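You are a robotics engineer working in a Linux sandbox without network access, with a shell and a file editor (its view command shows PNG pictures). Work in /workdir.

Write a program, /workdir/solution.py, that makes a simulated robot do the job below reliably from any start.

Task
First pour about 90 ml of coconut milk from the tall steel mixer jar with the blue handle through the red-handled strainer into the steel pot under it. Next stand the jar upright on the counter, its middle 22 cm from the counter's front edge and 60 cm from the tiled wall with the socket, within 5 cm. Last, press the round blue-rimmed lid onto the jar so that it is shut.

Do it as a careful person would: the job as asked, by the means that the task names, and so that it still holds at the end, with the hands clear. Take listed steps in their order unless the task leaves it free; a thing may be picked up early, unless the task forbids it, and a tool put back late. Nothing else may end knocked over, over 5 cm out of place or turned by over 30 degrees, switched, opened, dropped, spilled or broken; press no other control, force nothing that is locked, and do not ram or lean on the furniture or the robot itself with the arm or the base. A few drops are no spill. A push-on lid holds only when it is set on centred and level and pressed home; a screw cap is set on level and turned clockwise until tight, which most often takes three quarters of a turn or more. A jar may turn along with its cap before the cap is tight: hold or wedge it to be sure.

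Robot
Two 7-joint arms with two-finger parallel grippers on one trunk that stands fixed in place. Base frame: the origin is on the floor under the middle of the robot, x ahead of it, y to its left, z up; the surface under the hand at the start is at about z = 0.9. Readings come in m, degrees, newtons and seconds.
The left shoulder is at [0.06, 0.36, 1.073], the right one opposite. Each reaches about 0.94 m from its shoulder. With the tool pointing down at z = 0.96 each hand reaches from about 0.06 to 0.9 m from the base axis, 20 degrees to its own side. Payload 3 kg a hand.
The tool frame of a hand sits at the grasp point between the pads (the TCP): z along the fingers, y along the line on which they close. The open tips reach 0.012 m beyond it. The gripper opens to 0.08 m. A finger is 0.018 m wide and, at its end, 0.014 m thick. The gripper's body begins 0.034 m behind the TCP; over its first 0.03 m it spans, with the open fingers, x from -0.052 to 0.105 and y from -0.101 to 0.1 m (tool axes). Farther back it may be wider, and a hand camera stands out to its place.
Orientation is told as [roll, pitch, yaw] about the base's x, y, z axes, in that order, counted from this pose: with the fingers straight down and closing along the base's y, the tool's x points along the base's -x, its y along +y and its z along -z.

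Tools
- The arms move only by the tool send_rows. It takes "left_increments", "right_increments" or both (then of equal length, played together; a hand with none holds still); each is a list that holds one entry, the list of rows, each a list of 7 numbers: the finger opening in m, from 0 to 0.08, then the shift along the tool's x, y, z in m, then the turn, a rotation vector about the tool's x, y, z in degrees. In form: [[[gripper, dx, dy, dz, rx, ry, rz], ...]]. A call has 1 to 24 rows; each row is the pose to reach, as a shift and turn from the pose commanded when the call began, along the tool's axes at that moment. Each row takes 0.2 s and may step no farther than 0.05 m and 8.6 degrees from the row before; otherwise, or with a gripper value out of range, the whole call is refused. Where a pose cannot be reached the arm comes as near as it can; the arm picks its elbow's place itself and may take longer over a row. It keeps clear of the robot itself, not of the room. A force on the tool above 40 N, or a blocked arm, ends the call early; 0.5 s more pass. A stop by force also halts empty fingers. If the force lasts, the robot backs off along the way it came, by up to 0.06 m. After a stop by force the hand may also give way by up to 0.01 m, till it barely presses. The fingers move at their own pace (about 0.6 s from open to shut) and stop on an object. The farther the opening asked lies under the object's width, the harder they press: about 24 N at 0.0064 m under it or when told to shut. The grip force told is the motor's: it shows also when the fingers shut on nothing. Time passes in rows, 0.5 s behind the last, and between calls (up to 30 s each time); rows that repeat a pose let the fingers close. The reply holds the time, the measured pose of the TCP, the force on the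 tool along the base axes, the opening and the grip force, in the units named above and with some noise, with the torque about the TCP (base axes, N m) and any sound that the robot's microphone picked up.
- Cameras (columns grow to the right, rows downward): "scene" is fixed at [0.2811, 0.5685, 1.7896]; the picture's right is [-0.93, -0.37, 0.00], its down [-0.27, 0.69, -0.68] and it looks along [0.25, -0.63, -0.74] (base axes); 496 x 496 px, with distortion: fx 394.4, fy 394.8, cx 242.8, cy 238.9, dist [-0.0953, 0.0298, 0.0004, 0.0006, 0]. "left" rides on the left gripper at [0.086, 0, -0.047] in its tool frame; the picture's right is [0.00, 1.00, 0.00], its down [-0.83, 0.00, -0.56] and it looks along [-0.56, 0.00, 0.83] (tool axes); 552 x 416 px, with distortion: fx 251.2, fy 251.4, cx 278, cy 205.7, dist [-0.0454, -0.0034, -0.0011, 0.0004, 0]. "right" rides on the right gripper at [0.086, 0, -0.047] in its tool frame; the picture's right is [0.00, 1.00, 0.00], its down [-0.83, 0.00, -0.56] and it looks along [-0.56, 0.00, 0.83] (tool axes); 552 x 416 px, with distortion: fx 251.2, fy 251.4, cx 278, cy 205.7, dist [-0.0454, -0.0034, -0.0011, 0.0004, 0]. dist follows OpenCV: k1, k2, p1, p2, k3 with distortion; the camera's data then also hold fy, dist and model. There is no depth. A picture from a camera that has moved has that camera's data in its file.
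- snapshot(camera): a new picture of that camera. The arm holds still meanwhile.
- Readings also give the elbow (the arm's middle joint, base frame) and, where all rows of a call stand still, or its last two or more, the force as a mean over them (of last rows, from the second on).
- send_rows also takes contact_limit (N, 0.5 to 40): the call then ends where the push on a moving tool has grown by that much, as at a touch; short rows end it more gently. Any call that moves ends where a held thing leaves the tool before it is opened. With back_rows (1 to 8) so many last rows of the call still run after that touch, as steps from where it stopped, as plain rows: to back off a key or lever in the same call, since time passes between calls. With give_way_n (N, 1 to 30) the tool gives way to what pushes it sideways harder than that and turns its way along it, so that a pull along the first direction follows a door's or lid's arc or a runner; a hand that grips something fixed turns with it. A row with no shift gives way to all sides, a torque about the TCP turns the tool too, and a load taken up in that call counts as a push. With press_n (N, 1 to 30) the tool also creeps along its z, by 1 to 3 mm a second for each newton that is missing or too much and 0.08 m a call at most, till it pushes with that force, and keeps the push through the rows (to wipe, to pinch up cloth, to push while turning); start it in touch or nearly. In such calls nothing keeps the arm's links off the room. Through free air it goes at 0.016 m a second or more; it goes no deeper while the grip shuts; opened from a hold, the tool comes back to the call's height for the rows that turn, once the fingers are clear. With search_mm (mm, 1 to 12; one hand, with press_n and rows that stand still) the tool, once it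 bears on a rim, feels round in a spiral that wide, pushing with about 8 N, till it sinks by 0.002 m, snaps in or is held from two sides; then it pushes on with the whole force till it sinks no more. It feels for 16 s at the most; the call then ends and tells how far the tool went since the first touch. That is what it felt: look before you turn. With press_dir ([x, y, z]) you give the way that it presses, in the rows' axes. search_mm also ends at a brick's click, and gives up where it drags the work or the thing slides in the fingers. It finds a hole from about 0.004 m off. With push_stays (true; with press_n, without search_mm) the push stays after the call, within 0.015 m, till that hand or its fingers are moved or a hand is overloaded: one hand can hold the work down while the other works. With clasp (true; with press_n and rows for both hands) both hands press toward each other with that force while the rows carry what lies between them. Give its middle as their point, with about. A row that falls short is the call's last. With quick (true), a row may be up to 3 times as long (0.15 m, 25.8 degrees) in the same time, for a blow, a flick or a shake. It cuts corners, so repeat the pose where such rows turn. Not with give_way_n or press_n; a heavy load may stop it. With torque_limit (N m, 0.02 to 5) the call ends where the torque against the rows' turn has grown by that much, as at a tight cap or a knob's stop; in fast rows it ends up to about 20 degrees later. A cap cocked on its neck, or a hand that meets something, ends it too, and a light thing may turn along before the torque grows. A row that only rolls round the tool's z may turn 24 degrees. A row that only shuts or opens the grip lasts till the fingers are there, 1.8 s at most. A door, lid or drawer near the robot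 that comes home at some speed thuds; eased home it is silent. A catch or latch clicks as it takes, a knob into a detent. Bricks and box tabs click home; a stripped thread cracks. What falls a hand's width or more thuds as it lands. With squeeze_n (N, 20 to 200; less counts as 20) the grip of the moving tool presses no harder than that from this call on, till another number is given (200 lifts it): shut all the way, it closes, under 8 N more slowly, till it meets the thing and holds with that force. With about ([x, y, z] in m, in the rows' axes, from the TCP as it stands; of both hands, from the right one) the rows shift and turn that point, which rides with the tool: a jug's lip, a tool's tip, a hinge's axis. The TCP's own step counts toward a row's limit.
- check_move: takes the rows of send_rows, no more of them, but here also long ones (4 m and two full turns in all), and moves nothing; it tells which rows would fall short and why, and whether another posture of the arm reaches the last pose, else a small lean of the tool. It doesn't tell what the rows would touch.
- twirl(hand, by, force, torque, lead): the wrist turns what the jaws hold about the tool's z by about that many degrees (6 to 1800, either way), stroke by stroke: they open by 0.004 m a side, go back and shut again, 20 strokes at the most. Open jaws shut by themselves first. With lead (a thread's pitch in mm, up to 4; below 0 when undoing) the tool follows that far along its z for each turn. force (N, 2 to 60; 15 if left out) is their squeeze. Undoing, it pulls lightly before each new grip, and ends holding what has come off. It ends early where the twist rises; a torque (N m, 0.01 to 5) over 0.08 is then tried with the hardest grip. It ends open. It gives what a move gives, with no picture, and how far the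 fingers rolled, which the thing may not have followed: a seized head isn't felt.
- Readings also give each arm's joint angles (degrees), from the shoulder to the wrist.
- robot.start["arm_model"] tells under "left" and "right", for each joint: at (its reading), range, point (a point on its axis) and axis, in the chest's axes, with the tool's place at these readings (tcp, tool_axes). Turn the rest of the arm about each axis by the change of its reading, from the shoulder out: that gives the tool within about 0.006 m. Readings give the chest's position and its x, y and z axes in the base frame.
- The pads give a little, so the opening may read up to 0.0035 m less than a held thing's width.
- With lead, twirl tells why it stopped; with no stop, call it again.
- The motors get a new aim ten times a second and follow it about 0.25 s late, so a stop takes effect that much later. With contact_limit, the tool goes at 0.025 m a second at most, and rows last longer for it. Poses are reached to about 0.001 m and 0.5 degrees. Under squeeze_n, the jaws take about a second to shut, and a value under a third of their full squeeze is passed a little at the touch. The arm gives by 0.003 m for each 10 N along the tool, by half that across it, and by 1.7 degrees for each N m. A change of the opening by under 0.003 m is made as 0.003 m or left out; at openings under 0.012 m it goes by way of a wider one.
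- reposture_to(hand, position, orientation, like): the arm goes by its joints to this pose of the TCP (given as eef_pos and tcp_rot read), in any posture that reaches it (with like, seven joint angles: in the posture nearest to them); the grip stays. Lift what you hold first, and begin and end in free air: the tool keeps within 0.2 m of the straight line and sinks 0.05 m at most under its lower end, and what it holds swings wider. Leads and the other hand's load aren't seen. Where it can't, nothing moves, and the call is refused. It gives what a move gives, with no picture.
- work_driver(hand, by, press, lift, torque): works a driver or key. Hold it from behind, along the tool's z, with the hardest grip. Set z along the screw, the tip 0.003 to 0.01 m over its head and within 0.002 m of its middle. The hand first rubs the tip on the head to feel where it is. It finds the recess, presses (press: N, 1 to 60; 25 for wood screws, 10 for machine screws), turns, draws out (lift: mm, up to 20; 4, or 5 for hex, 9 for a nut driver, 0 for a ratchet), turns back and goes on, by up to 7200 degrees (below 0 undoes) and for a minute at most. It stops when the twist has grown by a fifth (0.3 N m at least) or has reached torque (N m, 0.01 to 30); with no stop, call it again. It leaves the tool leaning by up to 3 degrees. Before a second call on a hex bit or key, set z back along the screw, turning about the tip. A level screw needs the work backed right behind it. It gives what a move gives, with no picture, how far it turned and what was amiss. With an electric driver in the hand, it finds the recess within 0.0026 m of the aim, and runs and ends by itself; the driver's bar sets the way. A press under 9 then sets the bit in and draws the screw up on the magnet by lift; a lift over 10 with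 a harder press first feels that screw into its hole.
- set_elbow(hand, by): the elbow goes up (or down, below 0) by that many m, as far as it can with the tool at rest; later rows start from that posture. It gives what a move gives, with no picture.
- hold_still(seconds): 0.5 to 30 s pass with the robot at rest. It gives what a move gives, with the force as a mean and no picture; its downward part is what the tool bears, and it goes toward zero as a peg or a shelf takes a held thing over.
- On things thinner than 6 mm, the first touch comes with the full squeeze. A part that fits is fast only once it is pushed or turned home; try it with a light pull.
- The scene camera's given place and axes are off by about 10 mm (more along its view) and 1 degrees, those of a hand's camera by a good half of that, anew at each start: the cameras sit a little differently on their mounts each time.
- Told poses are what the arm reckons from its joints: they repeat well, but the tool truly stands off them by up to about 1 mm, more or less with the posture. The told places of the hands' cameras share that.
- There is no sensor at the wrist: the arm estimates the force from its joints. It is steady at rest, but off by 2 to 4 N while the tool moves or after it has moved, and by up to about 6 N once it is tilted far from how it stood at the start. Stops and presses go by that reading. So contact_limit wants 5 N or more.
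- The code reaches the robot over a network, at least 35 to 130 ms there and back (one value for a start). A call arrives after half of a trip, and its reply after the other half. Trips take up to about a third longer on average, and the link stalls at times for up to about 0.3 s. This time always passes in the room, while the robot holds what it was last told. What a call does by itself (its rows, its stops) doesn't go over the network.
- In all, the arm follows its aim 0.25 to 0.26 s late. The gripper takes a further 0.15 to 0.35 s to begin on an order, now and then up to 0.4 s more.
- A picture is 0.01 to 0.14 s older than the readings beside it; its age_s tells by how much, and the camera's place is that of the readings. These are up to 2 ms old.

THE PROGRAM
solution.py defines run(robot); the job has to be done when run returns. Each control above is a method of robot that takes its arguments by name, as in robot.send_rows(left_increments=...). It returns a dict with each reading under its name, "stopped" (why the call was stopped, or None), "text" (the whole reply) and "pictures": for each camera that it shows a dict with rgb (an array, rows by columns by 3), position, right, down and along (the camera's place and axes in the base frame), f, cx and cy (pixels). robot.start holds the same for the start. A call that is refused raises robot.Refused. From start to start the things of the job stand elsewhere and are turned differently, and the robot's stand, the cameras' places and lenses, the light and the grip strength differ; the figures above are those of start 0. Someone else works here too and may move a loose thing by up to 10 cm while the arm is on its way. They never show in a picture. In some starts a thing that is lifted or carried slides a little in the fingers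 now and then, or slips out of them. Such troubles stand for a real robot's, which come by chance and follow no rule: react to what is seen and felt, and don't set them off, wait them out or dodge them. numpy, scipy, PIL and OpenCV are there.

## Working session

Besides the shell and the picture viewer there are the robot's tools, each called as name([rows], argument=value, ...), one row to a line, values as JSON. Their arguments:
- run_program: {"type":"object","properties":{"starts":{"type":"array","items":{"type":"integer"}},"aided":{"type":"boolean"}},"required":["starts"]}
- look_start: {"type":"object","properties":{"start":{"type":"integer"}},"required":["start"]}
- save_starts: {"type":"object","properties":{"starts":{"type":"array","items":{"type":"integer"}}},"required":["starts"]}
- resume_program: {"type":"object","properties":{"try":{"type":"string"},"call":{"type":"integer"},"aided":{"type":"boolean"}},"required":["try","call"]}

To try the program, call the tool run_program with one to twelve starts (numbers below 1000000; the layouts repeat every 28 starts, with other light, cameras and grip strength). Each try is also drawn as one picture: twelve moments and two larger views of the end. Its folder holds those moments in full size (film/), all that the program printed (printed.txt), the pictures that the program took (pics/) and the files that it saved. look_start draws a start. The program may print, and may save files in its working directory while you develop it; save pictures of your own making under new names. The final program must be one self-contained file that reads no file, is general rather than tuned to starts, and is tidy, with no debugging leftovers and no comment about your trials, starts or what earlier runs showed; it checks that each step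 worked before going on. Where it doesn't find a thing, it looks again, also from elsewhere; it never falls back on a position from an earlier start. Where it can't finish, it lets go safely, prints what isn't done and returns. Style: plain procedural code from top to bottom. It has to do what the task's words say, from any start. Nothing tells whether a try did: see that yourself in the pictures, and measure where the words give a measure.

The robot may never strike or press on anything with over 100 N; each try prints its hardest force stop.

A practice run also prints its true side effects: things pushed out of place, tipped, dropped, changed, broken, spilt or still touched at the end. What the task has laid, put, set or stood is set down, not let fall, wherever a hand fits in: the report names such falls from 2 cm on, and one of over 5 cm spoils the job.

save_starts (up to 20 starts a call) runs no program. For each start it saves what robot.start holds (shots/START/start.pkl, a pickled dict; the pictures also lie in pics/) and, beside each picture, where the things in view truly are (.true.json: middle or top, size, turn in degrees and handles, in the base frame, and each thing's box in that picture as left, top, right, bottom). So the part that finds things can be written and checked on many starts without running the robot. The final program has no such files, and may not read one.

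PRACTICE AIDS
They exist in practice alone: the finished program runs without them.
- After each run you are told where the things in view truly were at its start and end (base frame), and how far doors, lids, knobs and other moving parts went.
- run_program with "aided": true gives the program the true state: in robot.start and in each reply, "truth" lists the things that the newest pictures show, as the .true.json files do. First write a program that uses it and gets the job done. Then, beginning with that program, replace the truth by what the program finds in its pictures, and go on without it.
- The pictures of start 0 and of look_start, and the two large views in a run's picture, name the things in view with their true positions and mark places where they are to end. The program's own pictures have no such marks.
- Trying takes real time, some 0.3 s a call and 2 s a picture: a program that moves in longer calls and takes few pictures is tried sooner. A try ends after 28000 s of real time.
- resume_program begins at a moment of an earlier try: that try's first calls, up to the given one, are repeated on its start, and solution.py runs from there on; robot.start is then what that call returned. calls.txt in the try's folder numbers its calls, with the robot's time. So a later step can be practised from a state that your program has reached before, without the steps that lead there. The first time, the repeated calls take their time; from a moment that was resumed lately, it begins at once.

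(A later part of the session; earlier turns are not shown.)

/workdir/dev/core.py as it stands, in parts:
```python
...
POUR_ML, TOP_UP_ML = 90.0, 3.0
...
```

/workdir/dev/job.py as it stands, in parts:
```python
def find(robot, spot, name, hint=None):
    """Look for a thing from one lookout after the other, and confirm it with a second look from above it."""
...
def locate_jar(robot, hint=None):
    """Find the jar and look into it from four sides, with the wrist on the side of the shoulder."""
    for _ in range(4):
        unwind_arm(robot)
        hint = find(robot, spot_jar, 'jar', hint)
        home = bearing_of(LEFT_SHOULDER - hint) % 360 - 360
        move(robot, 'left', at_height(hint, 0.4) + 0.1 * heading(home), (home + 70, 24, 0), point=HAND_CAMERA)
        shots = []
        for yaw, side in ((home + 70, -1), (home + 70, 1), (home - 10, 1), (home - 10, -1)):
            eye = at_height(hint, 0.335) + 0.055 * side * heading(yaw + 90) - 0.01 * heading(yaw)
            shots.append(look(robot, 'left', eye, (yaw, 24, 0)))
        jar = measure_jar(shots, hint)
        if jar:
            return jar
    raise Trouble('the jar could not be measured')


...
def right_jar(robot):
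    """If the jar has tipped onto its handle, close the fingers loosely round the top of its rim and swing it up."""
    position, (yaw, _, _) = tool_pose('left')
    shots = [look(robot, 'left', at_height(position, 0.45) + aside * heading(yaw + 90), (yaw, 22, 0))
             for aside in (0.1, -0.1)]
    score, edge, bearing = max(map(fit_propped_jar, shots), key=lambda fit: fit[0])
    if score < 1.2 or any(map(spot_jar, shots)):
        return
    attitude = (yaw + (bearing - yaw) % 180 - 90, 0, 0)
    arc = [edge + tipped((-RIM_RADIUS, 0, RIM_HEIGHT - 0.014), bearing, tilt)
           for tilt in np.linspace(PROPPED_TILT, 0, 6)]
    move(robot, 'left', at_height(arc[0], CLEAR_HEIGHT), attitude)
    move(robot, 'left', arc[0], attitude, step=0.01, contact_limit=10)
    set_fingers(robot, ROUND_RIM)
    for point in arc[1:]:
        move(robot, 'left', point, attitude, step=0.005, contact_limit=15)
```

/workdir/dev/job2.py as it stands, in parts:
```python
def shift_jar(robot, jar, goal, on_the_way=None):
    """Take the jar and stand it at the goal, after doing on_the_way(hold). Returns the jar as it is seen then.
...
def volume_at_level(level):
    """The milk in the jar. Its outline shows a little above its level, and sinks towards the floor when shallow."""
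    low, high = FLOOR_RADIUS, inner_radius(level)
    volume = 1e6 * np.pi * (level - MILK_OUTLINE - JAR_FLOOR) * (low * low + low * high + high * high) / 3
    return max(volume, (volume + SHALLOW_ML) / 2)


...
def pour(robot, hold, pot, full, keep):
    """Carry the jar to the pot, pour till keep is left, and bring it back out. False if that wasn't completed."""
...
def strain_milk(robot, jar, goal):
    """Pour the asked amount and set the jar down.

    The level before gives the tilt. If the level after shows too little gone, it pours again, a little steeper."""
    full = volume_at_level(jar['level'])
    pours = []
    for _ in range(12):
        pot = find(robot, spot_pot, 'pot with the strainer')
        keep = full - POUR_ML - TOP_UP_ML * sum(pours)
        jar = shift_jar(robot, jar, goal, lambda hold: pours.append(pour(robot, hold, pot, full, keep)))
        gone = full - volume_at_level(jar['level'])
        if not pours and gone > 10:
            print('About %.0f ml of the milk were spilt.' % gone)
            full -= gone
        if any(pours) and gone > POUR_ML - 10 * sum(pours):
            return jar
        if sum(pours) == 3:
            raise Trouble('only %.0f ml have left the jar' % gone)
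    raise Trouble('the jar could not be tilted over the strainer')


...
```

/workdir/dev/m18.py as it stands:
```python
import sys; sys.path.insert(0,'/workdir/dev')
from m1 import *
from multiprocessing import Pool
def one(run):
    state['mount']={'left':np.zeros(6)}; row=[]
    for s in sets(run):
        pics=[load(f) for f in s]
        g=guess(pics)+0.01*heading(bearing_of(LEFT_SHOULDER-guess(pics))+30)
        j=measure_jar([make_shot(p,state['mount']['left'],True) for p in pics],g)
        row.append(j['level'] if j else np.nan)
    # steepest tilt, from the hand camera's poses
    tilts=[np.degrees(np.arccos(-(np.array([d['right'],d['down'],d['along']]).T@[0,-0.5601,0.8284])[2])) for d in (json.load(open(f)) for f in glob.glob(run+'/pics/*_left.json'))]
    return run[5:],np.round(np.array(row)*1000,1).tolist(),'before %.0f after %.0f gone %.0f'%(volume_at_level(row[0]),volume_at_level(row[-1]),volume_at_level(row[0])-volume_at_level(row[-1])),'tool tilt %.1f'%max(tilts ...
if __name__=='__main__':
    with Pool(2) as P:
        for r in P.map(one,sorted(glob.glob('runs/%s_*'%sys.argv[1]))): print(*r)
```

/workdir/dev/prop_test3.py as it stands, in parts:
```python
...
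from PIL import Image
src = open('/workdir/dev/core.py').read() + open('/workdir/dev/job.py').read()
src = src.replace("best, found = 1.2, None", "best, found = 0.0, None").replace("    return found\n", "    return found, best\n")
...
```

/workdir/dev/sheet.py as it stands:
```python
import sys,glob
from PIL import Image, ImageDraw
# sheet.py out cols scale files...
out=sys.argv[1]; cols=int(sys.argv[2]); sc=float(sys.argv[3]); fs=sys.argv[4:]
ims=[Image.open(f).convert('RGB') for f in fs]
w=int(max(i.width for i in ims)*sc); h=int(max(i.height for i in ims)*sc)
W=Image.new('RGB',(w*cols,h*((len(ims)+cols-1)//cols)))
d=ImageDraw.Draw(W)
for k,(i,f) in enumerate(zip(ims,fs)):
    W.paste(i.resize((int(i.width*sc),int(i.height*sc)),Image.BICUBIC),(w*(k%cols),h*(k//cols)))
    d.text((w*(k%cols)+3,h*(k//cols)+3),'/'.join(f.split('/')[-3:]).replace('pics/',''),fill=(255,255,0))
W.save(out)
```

```bash
cd /workdir; for d in runs/062_*; do grep -h "TIPPED\|fit_propped\|send (\|glide" $d/log.txt | cut -c1-90 | tr '\n' '|'; echo; done
python - <<'EOF'
p='/workdir/dev/job2.py'; s=open(p).read()
a=s.index("    full = volume_at_level(jar['level'])\n"); b=s.index("        gone = full - volume_at_level")
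s=s[:a]+'''    def pour_once(hold):
        pours.append(False)
        pours[-1] = pour(robot, hold, pot, full, full - POUR_ML - TOP_UP_ML * sum(pours))

    full = volume_at_level(jar['level'])
    pours = []
    for _ in range(12):
        pot = find(robot, spot_pot, 'pot with the strainer')
        jar = shift_jar(robot, jar, goal, pour_once)
'''+s[b:]
s=s.replace("About %.0f ml of the milk were spilt.","About %.0f ml of the milk seem to have been spilt.")
open(p,'w').write(s)
p='/workdir/dev/job.py'; s=open(p).read()
s=s.replace("find(robot, spot_jar, 'jar', hint)","find(robot, spot_jar, 'upright jar', hint)")
open(p,'w').write(s)
EOF
cat dev/core.py dev/job.py dev/job2.py > solution.py; cp solution.py dev/old/solution_063.py
awk 'length>120{print FILENAME": "FNR}' solution.py; python -m pyflakes solution.py 2>&1 | head; python - <<'EOF'
import ast,re
s=open('/workdir/solution.py').read(); t=ast.parse(s)
names=[n.name for n in t.body if isinstance(n,(ast.FunctionDef,ast.ClassDef))]+[x.id for n in t.body if isinstance(n,ast.Assign) for tg in n.targets for x in ast.walk(tg) if isinstance(x,ast.Name)]
print('unused:',[n for n in names if len(re.findall(r'\b'+n+r'\b',s))<2], len(s.splitlines()))
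EOF
sed -n '/^def strain_milk/,/^# ---/p' solution.py
```

```text
TIPPED [0.3951, -0.0084, 0.9] -197.92373587054465|58 fit_propped_jar [1.3030999898910522, [0.3937, -0.0054, 0.9], 162.0]|58 fit_propped_jar [0.8823000192642212, [0.3484, 0.0958, 0.9], 234.0]|
TIPPED [0.4511, 0.0018, 0.9] -194.62047042949723|60 fit_propped_jar [1.3177000284194946, [0.4491, 0.0039, 0.9], 168.0]|60 fit_propped_jar [0.8210999965667725, [0.4008, 0.097, 0.9], 232.0]|
TIPPED [0.3673, 0.0124, 0.9] -170.40595803161506|59 fit_propped_jar [1.3726999759674072, [0.3639, 0.014, 0.9], 182.0]|59 fit_propped_jar [0.6610999703407288, [0.3612, 0.016, 0.9], 186.0]|
TIPPED [0.4102, -0.017, 0.9] -90.12974720814663|59 fit_propped_jar [0.6931999921798706, [0.3673, 0.1885, 0.9], 160.0]|59 fit_propped_jar [1.6375999450683594, [0.409, -0.0201, 0.9], 270.0]|
TIPPED [0.4384, 0.0523, 0.9] -16.419855451925855|57 fit_propped_jar [0.7192999720573425, [0.4409, 0.0521, 0.9], 348.0]|57 fit_propped_jar [1.7187000513076782, [0.4393, 0.0524, 0.9], 342.0]|
TIPPED [0.444, -0.0127, 0.9] -92.01994101080675|54 fit_propped_jar [0.8379999995231628, [0.4268, 0.1756, 0.9], 298.0]|54 fit_propped_jar [1.7717000246047974, [0.443, -0.0141, 0.9], 268.0]|
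python3.13: No module named pyflakes
unused: ['run'] 889
def strain_milk(robot, jar, goal):
    """Pour the asked amount and set the jar down.

    The level before gives the tilt. If the level after shows too little gone, it pours again, a little steeper."""
    def pour_once(hold):
        pours.append(False)
        pours[-1] = pour(robot, hold, pot, full, full - POUR_ML - TOP_UP_ML * sum(pours))

    full = volume_at_level(jar['level'])
    pours = []
    for _ in range(12):
        pot = find(robot, spot_pot, 'pot with the strainer')
        jar = shift_jar(robot, jar, goal, pour_once)
        gone = full - volume_at_level(jar['level'])
        if not pours and gone > 10:
            print('About %.0f ml of the milk seem to have been spilt.' % gone)
            full -= gone
        if any(pours) and gone > POUR_ML - 10 * sum(pours):
            return jar
        if sum(pours) == 3:
            raise Trouble('only %.0f ml have left the jar' % gone)
    raise Trouble('the jar could not be tilted over the strainer')


# ---------------------------------------------------------------- the lid
```

```bash
cd /workdir; sed -i 's/if score < 1.2 or/if score < 1.1 or/' dev/job.py; cat dev/core.py dev/job.py dev/job2.py > solution.py; cp solution.py dev/old/solution_063.py; cp solution.py /tmp/sol.py; python -c "import ast;ast.parse(open('solution.py').read())"; md5sum solution.py
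```

```text
d3a4b291514fa14b1d24b274d3fcba7a  solution.py
```

run_program(starts=[30448,30477,30506,30535,30564,30593,30622,30651,30680,30709,30738,30767])

```text
start 30448: the program ran to its end; ended at 174 s after 122 calls; force stops 0; side effects: jar tipped; spilled 135 ml or g; something was spilt; picture: runs/063_start30448/film.png
truly, at the start (base frame, m): mixer jar middle [0.417, 0.003, 1.008], turned -166.0 degrees; steel pot middle [0.813, 0.161, 0.95], turned -90.0 degrees; black granite counter top [0.7, 0.1, 0.9], turned -90.0 degrees; chilli paste bowl middle [0.535, 0.297, 0.918], turned -90.0 degrees; mixer jar lid middle [0.36, 0.2, 0.925], turned -90.0 degrees; square bowl middle [0.641, 0.317, 0.932], turned -79.0 degrees; square plate middle [0.596, 0.356, 0.908], turned -85.0 degrees; steel tumbler middle [0.644, -0.287, 0.953], turned -90.0 degrees; strainer middle [0.747, 0.106, 0.976], turned -139.0 degrees
truly, at the end (base frame, m): mixer jar middle [0.504, -0.181, 0.955], turned -159.0 degrees; steel pot middle [0.813, 0.161, 0.95], turned -90.0 degrees; black granite counter top [0.7, 0.1, 0.9], turned -90.0 degrees; peeled garlic clove middle [0.51, -0.428, 0.908]; mixer plug middle [0.56, -0.673, 1.11], turned 180.0 degrees; garlic bowl middle [0.52, -0.43, 0.912], turned -90.0 degrees; peeled garlic clove middle [0.53, -0.431, 0.908]; top right counter unit drawer middle [0.453, -0.445, 0.779], slid to 0.0 (shut 0.0, open 0.475); steel tumbler middle [0.644, -0.287, 0.953], turned -90.0 degrees
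truly, parts that move: socket switch turns from -8 (shut) to 8 (open) degrees: 8 at the start, 8 to 8 on the way, 8 at the end; mixer speed dial turns from 0 (shut) to 105 (open) degrees: -0 at the start, -0 to -0 on the way, -0 at the end; mixer jar coupler turns from 0 (shut) to 360 (open) degrees: -0.1 at the start, -0.1 to -0.1 on the way, -0.1 at the end; top right counter unit drawer slides from 0 (shut) to 475 (open) mm: 0 at the start, 0 to 0 on the way, 0 at the end
Not done: pouring the milk, standing the jar at its place, shutting the jar (the upright jar is nowhere to be seen).

start 30477: the program ran to its end; ended at 232 s after 170 calls; force stops 0; side effects: none; picture: runs/063_start30477/film.png
truly, at the start (base frame, m): mixer jar middle [0.41, -0.022, 1.008], turned -109.0 degrees; steel pot middle [0.813, 0.161, 0.95], turned -90.0 degrees; black granite counter top [0.7, 0.1, 0.9], turned -90.0 degrees; steel tumbler middle [0.644, -0.287, 0.953], turned -90.0 degrees; chilli paste bowl middle [0.535, 0.297, 0.918], turned -90.0 degrees; mixer jar lid middle [0.36, 0.2, 0.925], turned -90.0 degrees
truly, at the end (base frame, m): mixer jar middle [0.441, -0.091, 1.008], turned 40.0 degrees; steel pot middle [0.813, 0.161, 0.95], turned -90.0 degrees; black granite counter top [0.7, 0.1, 0.9], turned -90.0 degrees; socket switch middle [0.482, -0.68, 1.109], turned to 8.0 degrees (shut -8.0, open 8.0); mixer plug middle [0.56, -0.673, 1.11], turned 180.0 degrees; peeled garlic clove middle [0.51, -0.428, 0.908]; garlic bowl middle [0.52, -0.43, 0.912], turned -90.0 degrees; peeled garlic clove middle [0.53, -0.431, 0.908]; top right counter unit drawer middle [0.453, -0.445, 0.779], slid to 0.0 (shut 0.0, open 0.475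); mixer jar lid middle [0.422, -0.107, 1.132], turned -90.0 degrees; steel tumbler middle [0.644, -0.287, 0.953], turned -90.0 degrees; chilli paste bowl middle [0.535, 0.297, 0.918], turned -90.0 degrees
truly, parts that move: socket switch turns from -8 (shut) to 8 (open) degrees: 8 at the start, 8 to 8 on the way, 8 at the end; mixer reset button slides from 0 (shut) to 3 (open) mm: -0 at the start, -0 to -0 on the way, -0 at the end; mixer coupler turns from 0 (shut) to 360 (open) degrees: -0 at the start, -0 to -0 on the way, -0 at the end; mixer speed dial turns from 0 (shut) to 105 (open) degrees: -0 at the start, -0 to -0 on the way, -0 at the end; top right counter unit drawer slides from 0 (shut) to 475 (open) mm: 0 at the start, 0 to 0 on the way, 0 at the end

start 30506: the program ran to its end; ended at 525 s after 356 calls; force stops 0; side effects: none; picture: runs/063_start30506/film.png
truly, at the start (base frame, m): mixer jar middle [0.391, -0.028, 1.008], turned -73.0 degrees; steel pot middle [0.813, 0.161, 0.95], turned -90.0 degrees; black granite counter top [0.7, 0.1, 0.9], turned -90.0 degrees; square bowl middle [0.641, 0.317, 0.932], turned -79.0 degrees; chilli paste bowl middle [0.535, 0.297, 0.918], turned -90.0 degrees; square plate middle [0.596, 0.356, 0.908], turned -85.0 degrees; strainer middle [0.747, 0.106, 0.976], turned -139.0 degrees
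truly, at the end (base frame, m): mixer jar middle [0.441, -0.095, 1.008], turned 40.0 degrees; steel pot middle [0.813, 0.161, 0.95], turned -90.0 degrees; black granite counter top [0.7, 0.1, 0.9], turned -90.0 degrees; mixer plug middle [0.56, -0.673, 1.11], turned 180.0 degrees; peeled garlic clove middle [0.51, -0.428, 0.908]; garlic bowl middle [0.52, -0.43, 0.912], turned -90.0 degrees; peeled garlic clove middle [0.53, -0.431, 0.908]; top right counter unit drawer middle [0.453, -0.445, 0.779], slid to 0.0 (shut 0.0, open 0.475); mixer jar lid middle [0.422, -0.111, 1.132], turned -89.0 degrees; steel tumbler middle [0.644, -0.287, 0.953], turned -90.0 degrees; chilli paste bowl middle [0.535, 0.297, 0.918], turned -90.0 degrees
truly, parts that move: socket switch turns from -8 (shut) to 8 (open) degrees: 8 at the start, 8 to 8 on the way, 8 at the end; mixer speed dial turns from 0 (shut) to 105 (open) degrees: -0 at the start, -0 to -0 on the way, -0 at the end; mixer reset button slides from 0 (shut) to 3 (open) mm: -0 at the start, -0 to -0 on the way, -0 at the end; mixer coupler turns from 0 (shut) to 360 (open) degrees: -0 at the start, -0 to -0 on the way, -0 at the end; top right counter unit drawer slides from 0 (shut) to 475 (open) mm: 0 at the start, 0 to 0 on the way, 0 at the end

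start 30535: the program ran to its end; ended at 292 s after 211 calls; force stops 0; side effects: none; picture: runs/063_start30535/film.png
truly, at the start (base frame, m): mixer jar middle [0.428, -0.021, 1.008], turned 172.0 degrees; steel pot middle [0.813, 0.161, 0.95], turned -90.0 degrees; black granite counter top [0.7, 0.1, 0.9], turned -90.0 degrees; chilli paste bowl middle [0.535, 0.297, 0.918], turned -90.0 degrees; mixer jar lid middle [0.36, 0.2, 0.925], turned -90.0 degrees; square bowl middle [0.641, 0.317, 0.932], turned -78.0 degrees; square plate middle [0.596, 0.356, 0.908], turned -85.0 degrees
truly, at the end (base frame, m): mixer jar middle [0.441, -0.088, 1.008], turned 40.0 degrees; steel pot middle [0.813, 0.161, 0.95], turned -90.0 degrees; black granite counter top [0.7, 0.1, 0.9], turned -90.0 degrees; mixer plug middle [0.56, -0.673, 1.11], turned -180.0 degrees; peeled garlic clove middle [0.51, -0.428, 0.908]; garlic bowl middle [0.52, -0.43, 0.912], turned -90.0 degrees; peeled garlic clove middle [0.53, -0.431, 0.908]; mixer jar lid middle [0.422, -0.104, 1.132], turned -90.0 degrees; steel tumbler middle [0.644, -0.287, 0.953], turned -90.0 degrees; chilli paste bowl middle [0.535, 0.297, 0.918], turned -90.0 degrees
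truly, parts that move: socket switch turns from -8 (shut) to 8 (open) degrees: 8 at the start, 8 to 8 on the way, 8 at the end; mixer speed dial turns from 0 (shut) to 105 (open) degrees: -0 at the start, -0 to -0 on the way, -0 at the end; mixer reset button slides from 0 (shut) to 3 (open) mm: -0 at the start, -0 to -0 on the way, -0 at the end; jar safety pin slides from 0 (shut) to 4 (open) mm: -0 at the start, -0 to -0 on the way, -0 at the end; mixer coupler turns from 0 (shut) to 360 (open) degrees: -0 at the start, -0 to -0 on the way, -0 at the end

start 30564: the program ran to its end; ended at 244 s after 167 calls; force stops 0; side effects: none; picture: runs/063_start30564/film.png
truly, at the start (base frame, m): mixer jar middle [0.416, 0.011, 1.008], turned -72.0 degrees; steel pot middle [0.813, 0.211, 0.95], turned -90.0 degrees; black granite counter top [0.7, 0.15, 0.9], turned -90.0 degrees; steel tumbler middle [0.644, -0.237, 0.953], turned -90.0 degrees; mixer speed dial middle [0.824, -0.106, 0.989], turned to -0.0 degrees (shut 0.0, open 105.0); mixer coupler middle [0.928, -0.152, 1.084], turned to -0.0 degrees (shut 0.0, open 360.0); mixer reset button middle [0.89, -0.046, 0.986], slid to -0.0 (shut 0.0, open 0.003); strainer middle [0.747, 0.156, 0.976], turned -139.0 degrees; mixer jar lid middle [0.36, 0.25, 0.925], turned -90.0 degrees; mixer grinder middle [0.928, -0.152, 1.0], turned -132.0 degrees
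truly, at the end (base frame, m): mixer jar middle [0.441, -0.017, 1.008], turned 40.0 degrees; steel pot middle [0.813, 0.211, 0.95], turned -90.0 degrees; black granite counter top [0.7, 0.15, 0.9], turned -90.0 degrees; socket switch middle [0.482, -0.63, 1.109], turned to 8.0 degrees (shut -8.0, open 8.0); peeled garlic clove middle [0.51, -0.378, 0.908]; garlic bowl middle [0.52, -0.38, 0.912], turned -90.0 degrees; peeled garlic clove middle [0.53, -0.381, 0.908]; top right counter unit drawer middle [0.453, -0.395, 0.779], slid to 0.0 (shut 0.0, open 0.475); mixer jar lid middle [0.422, -0.033, 1.132], turned -90.0 degrees; steel tumbler middle [0.644, -0.237, 0.953], turned -90.0 degrees; chilli paste bowl middle [0.535, 0.347, 0.918], turned -90.0 degrees
truly, parts that move: mixer speed dial turns from 0 (shut) to 105 (open) degrees: -0 at the start, -0 to -0 on the way, -0 at the end; mixer coupler turns from 0 (shut) to 360 (open) degrees: -0 at the start, -0 to -0 on the way, -0 at the end; mixer reset button slides from 0 (shut) to 3 (open) mm: -0 at the start, -0 to -0 on the way, -0 at the end; socket switch turns from -8 (shut) to 8 (open) degrees: 8 at the start, 8 to 8 on the way, 8 at the end; top right counter unit drawer slides from 0 (shut) to 475 (open) mm: 0 at the start, 0 to 0 on the way, 0 at the end; left counter cupboard door turns from 0 (shut) to 108 (open) degrees: 0 at the start, 0 to 0 on the way, 0 at the end

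start 30593: the program ran to its end; ended at 359 s after 254 calls; force stops 0; side effects: none; picture: runs/063_start30593/film.png
truly, at the start (base frame, m): mixer jar middle [0.425, -0.023, 1.008], turned -115.0 degrees; steel pot middle [0.813, 0.161, 0.95], turned -90.0 degrees; black granite counter top [0.7, 0.1, 0.9], turned -90.0 degrees; square bowl middle [0.641, 0.317, 0.932], turned -78.0 degrees; chilli paste bowl middle [0.535, 0.297, 0.918], turned -90.0 degrees; strainer middle [0.747, 0.106, 0.976], turned -139.0 degrees; square plate middle [0.596, 0.356, 0.908], turned -85.0 degrees; coconut pulp middle [0.811, 0.16, 0.967]; mixer jar lid middle [0.36, 0.2, 0.925], turned -90.0 degrees; steel tumbler middle [0.644, -0.287, 0.953], turned -90.0 degrees
truly, at the end (base frame, m): mixer jar middle [0.438, -0.095, 1.008], turned 40.0 degrees; steel pot middle [0.813, 0.161, 0.95], turned -90.0 degrees; black granite counter top [0.7, 0.1, 0.9], turned -90.0 degrees; mixer plug middle [0.56, -0.673, 1.11], turned -180.0 degrees; peeled garlic clove middle [0.51, -0.428, 0.908]; garlic bowl middle [0.52, -0.43, 0.912], turned -90.0 degrees; peeled garlic clove middle [0.53, -0.431, 0.908]; mixer jar lid middle [0.42, -0.112, 1.132], turned -90.0 degrees; steel tumbler middle [0.644, -0.287, 0.953], turned -90.0 degrees; chilli paste bowl middle [0.535, 0.297, 0.918], turned -90.0 degrees
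truly, parts that move: socket switch turns from -8 (shut) to 8 (open) degrees: 8 at the start, 8 to 8 on the way, 8 at the end; mixer speed dial turns from 0 (shut) to 105 (open) degrees: -0 at the start, -0 to -0 on the way, -0 at the end; mixer reset button slides from 0 (shut) to 3 (open) mm: -0 at the start, -0 to -0 on the way, -0 at the end; jar safety pin slides from 0 (shut) to 4 (open) mm: -0 at the start, -0 to -0 on the way, -0 at the end; mixer coupler turns from 0 (shut) to 360 (open) degrees: -0 at the start, -0 to -0 on the way, -0 at the end

start 30622: the program ran to its end; ended at 242 s after 172 calls; force stops 0; side effects: none; picture: runs/063_start30622/film.png
truly, at the start (base frame, m): mixer jar middle [0.455, 0.045, 1.008], turned -96.0 degrees; steel pot middle [0.813, 0.211, 0.95], turned -90.0 degrees; black granite counter top [0.7, 0.15, 0.9], turned -90.0 degrees; square bowl middle [0.641, 0.367, 0.932], turned -78.0 degrees; chilli paste bowl middle [0.535, 0.347, 0.918], turned -90.0 degrees; square plate middle [0.596, 0.406, 0.908], turned -85.0 degrees; strainer middle [0.747, 0.156, 0.976], turned -139.0 degrees; steel tumbler middle [0.644, -0.237, 0.953], turned -90.0 degrees
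truly, at the end (base frame, m): mixer jar middle [0.441, -0.046, 1.008], turned 41.0 degrees; steel pot middle [0.813, 0.211, 0.95], turned -90.0 degrees; black granite counter top [0.7, 0.15, 0.9], turned -90.0 degrees; socket switch middle [0.482, -0.63, 1.109], turned to 8.0 degrees (shut -8.0, open 8.0); mixer plug middle [0.56, -0.623, 1.11], turned -180.0 degrees; peeled garlic clove middle [0.51, -0.378, 0.908]; garlic bowl middle [0.52, -0.38, 0.912], turned -90.0 degrees; peeled garlic clove middle [0.53, -0.381, 0.908]; top right counter unit drawer middle [0.453, -0.395, 0.779], slid to 0.0 (shut 0.0, open 0.475); mixer jar lid middle [0.422, -0.062, 1.132], turned -90.0 degrees; steel tumbler middle [0.644, -0.237, 0.953], turned -90.0 degrees; chilli paste bowl middle [0.535, 0.347, 0.918], turned -90.0 degrees
truly, parts that move: socket switch turns from -8 (shut) to 8 (open) degrees: 8 at the start, 8 to 8 on the way, 8 at the end; mixer speed dial turns from 0 (shut) to 105 (open) degrees: -0 at the start, -0 to -0 on the way, -0 at the end; mixer reset button slides from 0 (shut) to 3 (open) mm: -0 at the start, -0 to -0 on the way, -0 at the end; mixer coupler turns from 0 (shut) to 360 (open) degrees: -0 at the start, -0 to -0 on the way, -0 at the end; top right counter unit drawer slides from 0 (shut) to 475 (open) mm: 0 at the start, 0 to 0 on the way, 0 at the end

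start 30651: the program ran to its end; ended at 521 s after 396 calls; force stops 0; side effects: none; picture: runs/063_start30651/film.png
truly, at the start (base frame, m): mixer jar middle [0.429, -0.1, 1.008], turned 0.0 degrees; steel pot middle [0.813, 0.061, 0.95], turned -90.0 degrees; black granite counter top [0.7, 0.0, 0.9], turned -90.0 degrees; chilli paste bowl middle [0.535, 0.197, 0.918], turned -90.0 degrees; mixer jar lid middle [0.36, 0.1, 0.925], turned -90.0 degrees
truly, at the end (base frame, m): mixer jar middle [0.441, -0.187, 1.008], turned 40.0 degrees; steel pot middle [0.813, 0.061, 0.95], turned -90.0 degrees; black granite counter top [0.7, 0.0, 0.9], turned -90.0 degrees; mixer plug middle [0.56, -0.773, 1.11], turned -180.0 degrees; peeled garlic clove middle [0.51, -0.528, 0.908]; garlic bowl middle [0.52, -0.53, 0.912], turned -90.0 degrees; peeled garlic clove middle [0.53, -0.531, 0.908]; mixer jar lid middle [0.414, 0.035, 0.925], turned -172.0 degrees; chilli paste bowl middle [0.535, 0.197, 0.918], turned -90.0 degrees; strainer middle [0.747, 0.006, 0.976], turned -139.0 degrees; square bowl middle [0.641, 0.217, 0.932], turned -78.0 degrees; steel tumbler middle [0.644, -0.387, 0.953], turned -90.0 degrees; square plate middle [0.596, 0.256, 0.908], turned -85.0 degrees
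truly, parts that move: socket switch turns from -8 (shut) to 8 (open) degrees: 8 at the start, 8 to 8 on the way, 8 at the end; mixer speed dial turns from 0 (shut) to 105 (open) degrees: -0 at the start, -0 to -0 on the way, -0 at the end; mixer reset button slides from 0 (shut) to 3 (open) mm: -0 at the start, -0 to -0 on the way, -0 at the end; mixer coupler turns from 0 (shut) to 360 (open) degrees: -0 at the start, -0 to -0 on the way, -0 at the end
Not done: shutting the jar (the lid is nowhere to be seen).

start 30680: the program ran to its end; ended at 238 s after 172 calls; force stops 0; side effects: none; picture: runs/063_start30680/film.png
truly, at the start (base frame, m): mixer jar middle [0.452, 0.036, 1.008], turned 30.0 degrees; steel pot middle [0.863, 0.211, 0.95], turned -90.0 degrees; black granite counter top [0.75, 0.15, 0.9], turned -90.0 degrees; mixer jar lid middle [0.41, 0.25, 0.925], turned -90.0 degrees; chilli paste bowl middle [0.585, 0.347, 0.918], turned -90.0 degrees; steel tumbler middle [0.694, -0.237, 0.953], turned -90.0 degrees; square bowl middle [0.691, 0.367, 0.932], turned -78.0 degrees; square plate middle [0.646, 0.406, 0.908], turned -85.0 degrees
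truly, at the end (base frame, m): mixer jar middle [0.489, -0.033, 1.008], turned 40.0 degrees; steel pot middle [0.863, 0.211, 0.95], turned -90.0 degrees; black granite counter top [0.75, 0.15, 0.9], turned -90.0 degrees; peeled garlic clove middle [0.56, -0.378, 0.908]; mixer plug middle [0.61, -0.623, 1.11], turned -180.0 degrees; garlic bowl middle [0.57, -0.38, 0.912], turned -90.0 degrees; peeled garlic clove middle [0.58, -0.381, 0.908]; top right counter unit drawer middle [0.503, -0.395, 0.779], slid to 0.0 (shut 0.0, open 0.475); mixer jar lid middle [0.47, -0.049, 1.132], turned -90.0 degrees
truly, parts that move: socket switch turns from -8 (shut) to 8 (open) degrees: 8 at the start, 8 to 8 on the way, 8 at the end; mixer speed dial turns from 0 (shut) to 105 (open) degrees: -0 at the start, -0 to -0 on the way, -0 at the end; mixer reset button slides from 0 (shut) to 3 (open) mm: -0 at the start, -0 to -0 on the way, -0 at the end; mixer coupler turns from 0 (shut) to 360 (open) degrees: -0 at the start, -0 to -0 on the way, -0 at the end; top right counter unit drawer slides from 0 (shut) to 475 (open) mm: 0 at the start, 0 to 0 on the way, 0 at the end

start 30709: the program ran to its end; ended at 235 s after 167 calls; force stops 0; side effects: none; picture: runs/063_start30709/film.png
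truly, at the start (base frame, m): mixer jar middle [0.407, 0.07, 1.008], turned 12.0 degrees; steel pot middle [0.813, 0.211, 0.95], turned -90.0 degrees; black granite counter top [0.7, 0.15, 0.9], turned -90.0 degrees; square bowl middle [0.641, 0.367, 0.932], turned -79.0 degrees; chilli paste bowl middle [0.535, 0.347, 0.918], turned -90.0 degrees; strainer middle [0.747, 0.156, 0.976], turned -139.0 degrees; square plate middle [0.596, 0.406, 0.908], turned -85.0 degrees; coconut pulp middle [0.811, 0.21, 0.967]; steel tumbler middle [0.644, -0.237, 0.953], turned -90.0 degrees
truly, at the end (base frame, m): mixer jar middle [0.441, -0.035, 1.008], turned 40.0 degrees; steel pot middle [0.813, 0.211, 0.95], turned -90.0 degrees; black granite counter top [0.7, 0.15, 0.9], turned -90.0 degrees; socket switch middle [0.482, -0.63, 1.109], turned to 8.0 degrees (shut -8.0, open 8.0); mixer plug middle [0.56, -0.623, 1.11], turned 180.0 degrees; peeled garlic clove middle [0.51, -0.378, 0.908]; garlic bowl middle [0.52, -0.38, 0.912], turned -90.0 degrees; peeled garlic clove middle [0.53, -0.381, 0.908]; top right counter unit drawer middle [0.453, -0.395, 0.779], slid to 0.0 (shut 0.0, open 0.475); mixer jar lid middle [0.421, -0.051, 1.132], turned -90.0 degrees; steel tumbler middle [0.644, -0.237, 0.953], turned -90.0 degrees; chilli paste bowl middle [0.535, 0.347, 0.918], turned -90.0 degrees
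truly, parts that move: socket switch turns from -8 (shut) to 8 (open) degrees: 8 at the start, 8 to 8 on the way, 8 at the end; mixer speed dial turns from 0 (shut) to 105 (open) degrees: -0 at the start, -0 to -0 on the way, -0 at the end; mixer reset button slides from 0 (shut) to 3 (open) mm: -0 at the start, -0 to -0 on the way, -0 at the end; mixer coupler turns from 0 (shut) to 360 (open) degrees: -0 at the start, -0 to -0 on the way, -0 at the end; top right counter unit drawer slides from 0 (shut) to 475 (open) mm: 0 at the start, 0 to 0 on the way, 0 at the end

start 30738: the program ran to its end; ended at 231 s after 164 calls; force stops 0; side effects: none; picture: runs/063_start30738/film.png
truly, at the start (base frame, m): mixer jar middle [0.472, 0.046, 1.008], turned 32.0 degrees; steel pot middle [0.863, 0.211, 0.95], turned -90.0 degrees; black granite counter top [0.75, 0.15, 0.9], turned -90.0 degrees; chilli paste bowl middle [0.585, 0.347, 0.918], turned -90.0 degrees; square bowl middle [0.691, 0.367, 0.932], turned -78.0 degrees; square plate middle [0.646, 0.406, 0.908], turned -85.0 degrees; mixer jar lid middle [0.41, 0.25, 0.925], turned -90.0 degrees; strainer middle [0.797, 0.156, 0.976], turned -139.0 degrees; steel tumbler middle [0.694, -0.237, 0.953], turned -90.0 degrees; coconut pulp middle [0.861, 0.21, 0.967]
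truly, at the end (base frame, m): mixer jar middle [0.49, -0.034, 1.008], turned 41.0 degrees; steel pot middle [0.863, 0.211, 0.95], turned -90.0 degrees; black granite counter top [0.75, 0.15, 0.9], turned -90.0 degrees; peeled garlic clove middle [0.56, -0.378, 0.908]; mixer plug middle [0.61, -0.623, 1.11], turned -180.0 degrees; garlic bowl middle [0.57, -0.38, 0.912], turned -90.0 degrees; peeled garlic clove middle [0.58, -0.381, 0.908]; top right counter unit drawer middle [0.503, -0.395, 0.779], slid to 0.0 (shut 0.0, open 0.475); mixer jar lid middle [0.471, -0.05, 1.132], turned -90.0 degrees
truly, parts that move: socket switch turns from -8 (shut) to 8 (open) degrees: 8 at the start, 8 to 8 on the way, 8 at the end; mixer speed dial turns from 0 (shut) to 105 (open) degrees: -0 at the start, -0 to -0 on the way, -0 at the end; mixer reset button slides from 0 (shut) to 3 (open) mm: -0 at the start, -0 to -0 on the way, -0 at the end; mixer coupler turns from 0 (shut) to 360 (open) degrees: -0 at the start, -0 to -0 on the way, -0 at the end; top right counter unit drawer slides from 0 (shut) to 475 (open) mm: 0 at the start, 0 to 0 on the way, 0 at the end

start 30767: the program ran to its end; ended at 367 s after 258 calls; force stops 0; side effects: none; picture: runs/063_start30767/film.png
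truly, at the start (base frame, m): mixer jar middle [0.39, 0.007, 1.008], turned -74.0 degrees; steel pot middle [0.813, 0.211, 0.95], turned -90.0 degrees; black granite counter top [0.7, 0.15, 0.9], turned -90.0 degrees; steel tumbler middle [0.644, -0.237, 0.953], turned -90.0 degrees; peeled garlic clove middle [0.51, -0.378, 0.908]; garlic bowl middle [0.52, -0.38, 0.912], turned -90.0 degrees; peeled garlic clove middle [0.53, -0.381, 0.908]; mixer speed dial middle [0.824, -0.106, 0.989], turned to -0.0 degrees (shut 0.0, open 105.0); chilli paste bowl middle [0.535, 0.347, 0.918], turned -90.0 degrees; square bowl middle [0.641, 0.367, 0.932], turned -78.0 degrees
truly, at the end (base frame, m): mixer jar middle [0.44, -0.028, 1.008], turned 40.0 degrees; steel pot middle [0.813, 0.211, 0.95], turned -90.0 degrees; black granite counter top [0.7, 0.15, 0.9], turned -90.0 degrees; socket switch middle [0.482, -0.63, 1.109], turned to 8.0 degrees (shut -8.0, open 8.0); peeled garlic clove middle [0.51, -0.378, 0.908]; garlic bowl middle [0.52, -0.38, 0.912], turned -90.0 degrees; peeled garlic clove middle [0.53, -0.381, 0.908]; top right counter unit drawer middle [0.453, -0.395, 0.779], slid to 0.0 (shut 0.0, open 0.475); mixer jar lid middle [0.421, -0.045, 1.132], turned -90.0 degrees; steel tumbler middle [0.644, -0.237, 0.953], turned -90.0 degrees; chilli paste bowl middle [0.535, 0.347, 0.918], turned -90.0 degrees
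truly, parts that move: mixer speed dial turns from 0 (shut) to 105 (open) degrees: -0 at the start, -0 to -0 on the way, -0 at the end; socket switch turns from -8 (shut) to 8 (open) degrees: 8 at the start, 8 to 8 on the way, 8 at the end; mixer reset button slides from 0 (shut) to 3 (open) mm: -0 at the start, -0 to -0 on the way, -0 at the end; mixer coupler turns from 0 (shut) to 360 (open) degrees: -0 at the start, -0 to -0 on the way, -0 at the end; top right counter unit drawer slides from 0 (shut) to 475 (open) mm: 0 at the start, 0 to 0 on the way, 0 at the end
```

```bash
cd /workdir; python dev/m18.py 063 2>&1 | tail -14; ls runs/063_start30651/pics | grep left.png | tail -22 | tr '\n' ' '; tail -62 runs/063_start30651/calls.txt | tr '\n' ';'; python dev/sheet.py pics/s.png 4 0.75 $(ls runs/063_start30651/pics/*_left.png | tail -16)
```

```text
/workdir/dev/m18.py:12: RuntimeWarning: invalid value encountered in arccos
  tilts=[np.degrees(np.arccos(-(np.array([d['right'],d['down'],d['along']]).T@[0,-0.5601,0.8284])[2])) for d in (json.load(open(f)) for f in glob.glob(run+'/pics/*_left.json'))]
063_start30448 [59.5, 59.3] before 140 after 139 gone 1 tool tilt 24.0
063_start30477 [57.5, 45.7] before 120 after 25 gone 94 tool tilt nan
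063_start30506 [57.4, 57.6, 43.2, 46.9, 43.4, 43.9, 46.5] before 118 after 29 gone 88 tool tilt 79.2
063_start30535 [57.6, 57.6, 45.0] before 121 after 21 gone 99 tool tilt 81.5
063_start30564 [57.6, 45.3] before 120 after 23 gone 97 tool tilt 82.1
063_start30593 [58.8, 58.5, 58.6, 48.4] before 133 after 39 gone 94 tool tilt 81.3
063_start30622 [60.4, 52.9] before 150 after 70 gone 80 tool tilt 80.0
063_start30651 [56.7, 57.6, 46.5, 46.0, 45.9, 45.8] before 111 after 25 gone 85 tool tilt 81.5
063_start30680 [57.8, 46.5] before 123 after 29 gone 94 tool tilt 81.9
063_start30709 [59.3, 50.1] before 139 after 48 gone 91 tool tilt 76.8
063_start30738 [58.8, 47.6] before 133 after 35 gone 98 tool tilt 78.4
063_start30767 [60.2, 52.8, 51.0] before 149 after 53 gone 96 tool tilt 80.3
360_left.png 364_left.png 367_left.png 375_left.png 378_left.png 382_left.png 385_left.png 388_left.png 391_left.png 396_left.png 399_left.png 404_left.png 407_left.png 410_left.png 413_left.png 417_left.png 420_left.png 423_left.png 426_left.png 429_left.png 432_left.png 435_left.png 335 444.5 s hold_still;336 444.6 s snapshot;337 447.1 s send_rows;338 448.1 s hold_still;339 448.1 s snapshot;340 453.1 s send_rows;341 454.4 s send_rows;342 455.4 s hold_still;343 455.5 s snapshot;344 457.4 s send_rows;345 458.4 s hold_still;346 458.4 s snapshot;347 462.2 s send_rows;348 463.2 s hold_still;349 463.2 s snapshot;350 464.4 s send_rows;351 465.5 s hold_still;352 465.5 s snapshot;353 471.3 s send_rows;354 473.0 s send_rows;355 474.1 s hold_still;356 474.1 s snapshot;357 476.3 s send_rows;358 477.3 s hold_still;359 477.4 s snapshot;360 479.0 s send_rows;361 481.8 s send_rows;362 483.4 s send_rows;363 484.4 s hold_still;364 484.5 s snapshot;365 486.6 s send_rows;366 487.6 s hold_still;367 487.7 s snapshot;368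 489.9 s send_rows;369 491.0 s hold_still;370 491.0 s snapshot;371 492.9 s send_rows;372 494.0 s hold_still;373 494.0 s snapshot;374 496.7 s send_rows;375 497.7 s hold_still;376 497.8 s snapshot;377 500.7 s send_rows;378 501.7 s hold_still;379 501.8 s snapshot;380 503.7 s send_rows;381 504.9 s hold_still;382 504.9 s snapshot;383 507.7 s send_rows;384 508.7 s hold_still;385 508.7 s snapshot;386 511.3 s send_rows;387 512.3 s hold_still;388 512.4 s snapshot;389 514.6 s send_rows;390 515.6 s hold_still;391 515.7 s snapshot;392 517.8 s send_rows;393 518.9 s hold_still;394 518.9 s snapshot;395 520.7 s send_rows;396 521.4 s send_rows;
```

View /workdir/pics/s.png

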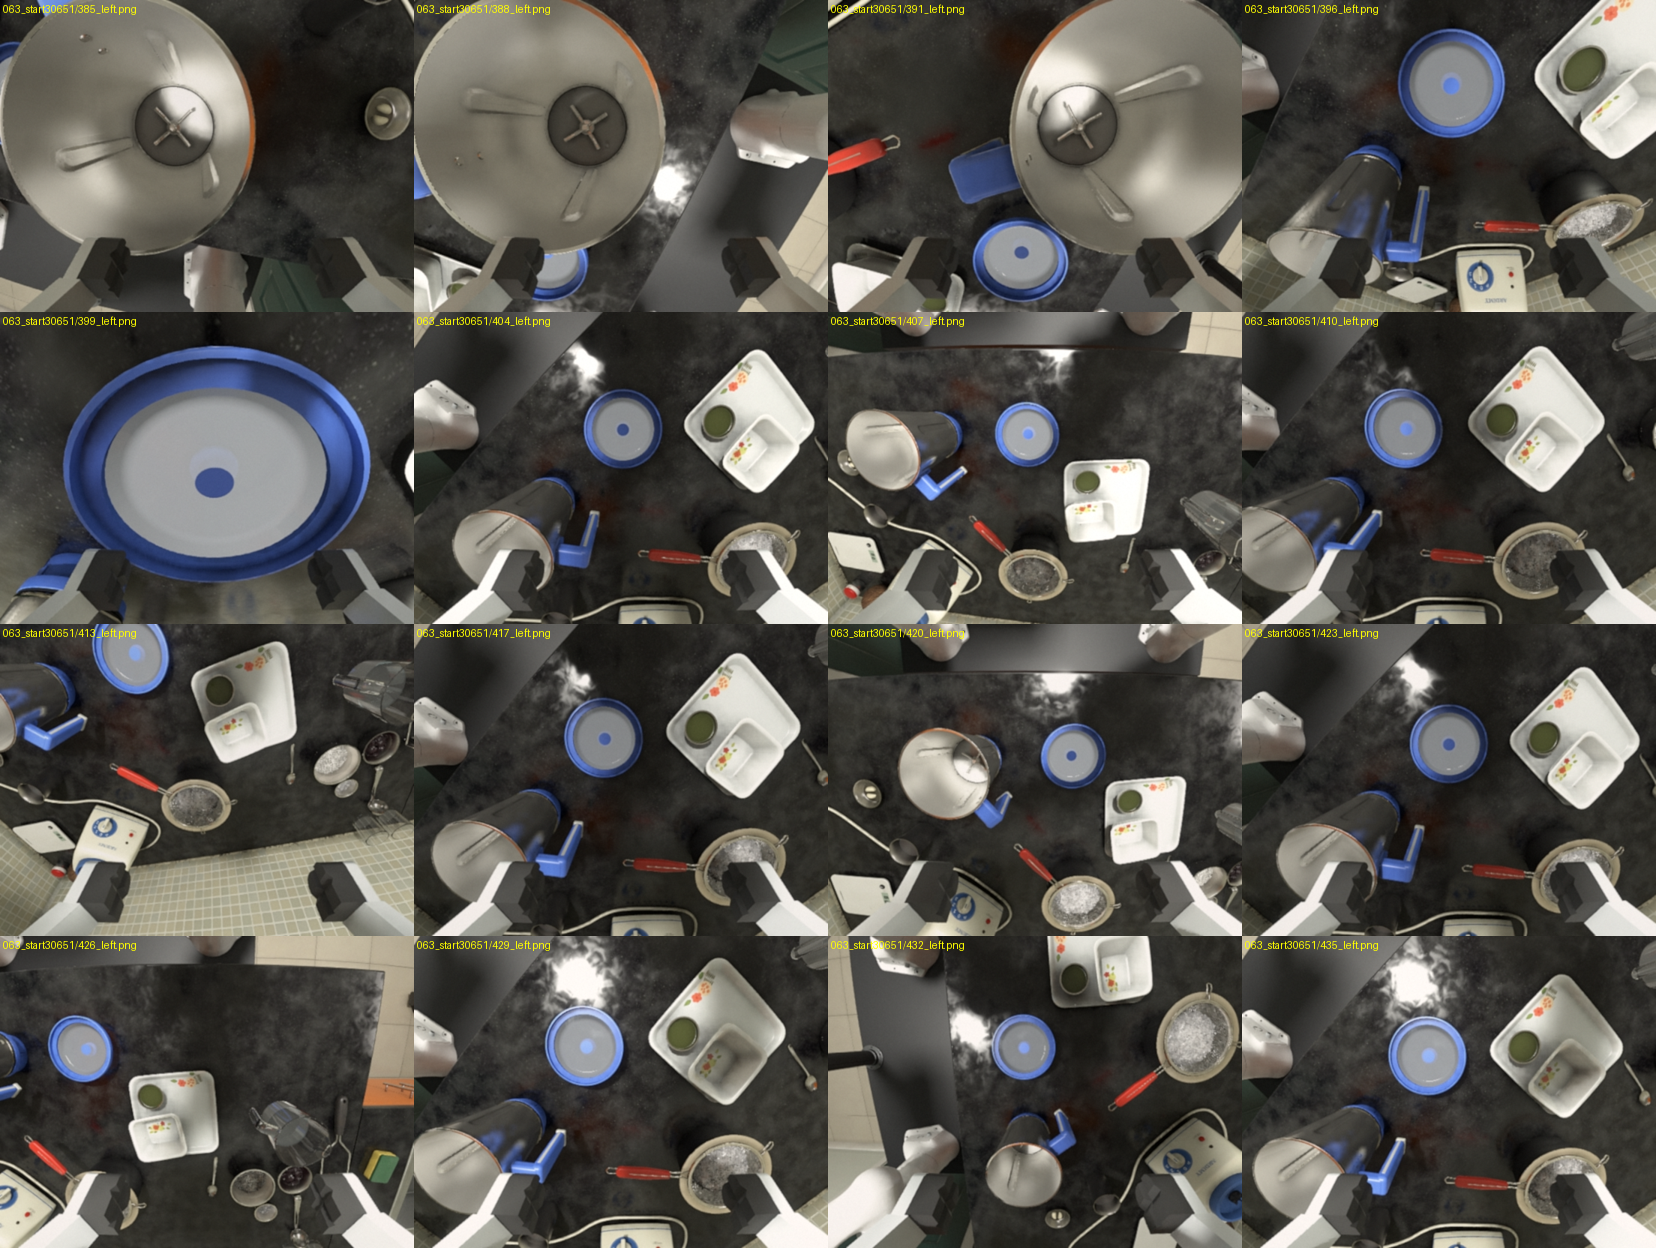

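```bash
cd /workdir; ls runs/063_start30651/pics | grep left.png | tail -44 | head -26 | tr '\n' ' '; sed -n 222,300p runs/063_start30651/calls.txt | tr '\n' ';'; python dev/sheet.py pics/s.png 5 0.6 $(ls runs/063_start30651/pics/*_left.png | tail -52 | head -30)
```

```text
277_left.png 280_left.png 284_left.png 287_left.png 291_left.png 299_left.png 302_left.png 306_left.png 309_left.png 313_left.png 316_left.png 322_left.png 327_left.png 330_left.png 332_left.png 334_left.png 336_left.png 338_left.png 346_left.png 350_left.png 353_left.png 356_left.png 360_left.png 364_left.png 367_left.png 375_left.png 222 290.7 s snapshot;223 291.5 s send_rows;224 292.6 s hold_still;225 293.6 s hold_still;226 293.6 s snapshot;227 294.5 s send_rows;228 295.5 s hold_still;229 295.6 s snapshot;230 298.8 s send_rows;231 299.8 s hold_still;232 299.8 s snapshot;233 301.4 s send_rows;234 302.5 s hold_still;235 302.5 s snapshot;236 303.5 s send_rows;237 304.5 s hold_still;238 305.6 s hold_still;239 305.6 s snapshot;240 306.5 s send_rows;241 307.6 s hold_still;242 307.6 s snapshot;243 311.0 s send_rows;244 312.0 s hold_still;245 312.1 s snapshot;246 313.7 s send_rows;247 314.7 s hold_still;248 314.8 s snapshot;249 315.5 s send_rows;250 316.6 s hold_still;251 317.6 s hold_still;252 317.6 s snapshot;253 319.1 s send_rows;254 320.1 s hold_still;255 320.2 s snapshot;256 323.0 s send_rows;257 324.0 s hold_still;258 324.1 s snapshot;259 329.4 s send_rows;260 334.2 s send_rows;261 336.6 s send_rows;262 339.3 s send_rows;263 340.6 s send_rows;264 341.7 s hold_still;265 341.7 s snapshot;266 344.5 s send_rows;267 345.5 s hold_still;268 345.5 s snapshot;269 350.0 s send_rows;270 351.1 s send_rows;271 352.2 s hold_still;272 352.2 s snapshot;273 354.1 s send_rows;274 355.2 s hold_still;275 355.2 s snapshot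;276 358.4 s send_rows;277 359.4 s hold_still;278 359.5 s snapshot;279 360.6 s send_rows;280 361.7 s hold_still;281 361.7 s snapshot;282 363.7 s send_rows;283 364.8 s send_rows;284 370.2 s send_rows;285 372.8 s send_rows;286 373.8 s hold_still;287 373.8 s snapshot;288 375.0 s send_rows;289 377.6 s send_rows;290 378.6 s hold_still;291 378.7 s snapshot;292 380.6 s send_rows;293 383.3 s send_rows;294 383.4 s snapshot;295 384.7 s send_rows;296 384.8 s snapshot;297 387.2 s send_rows;298 387.2 s snapshot;299 389.2 s send_rows;300 389.3 s snapshot;
```

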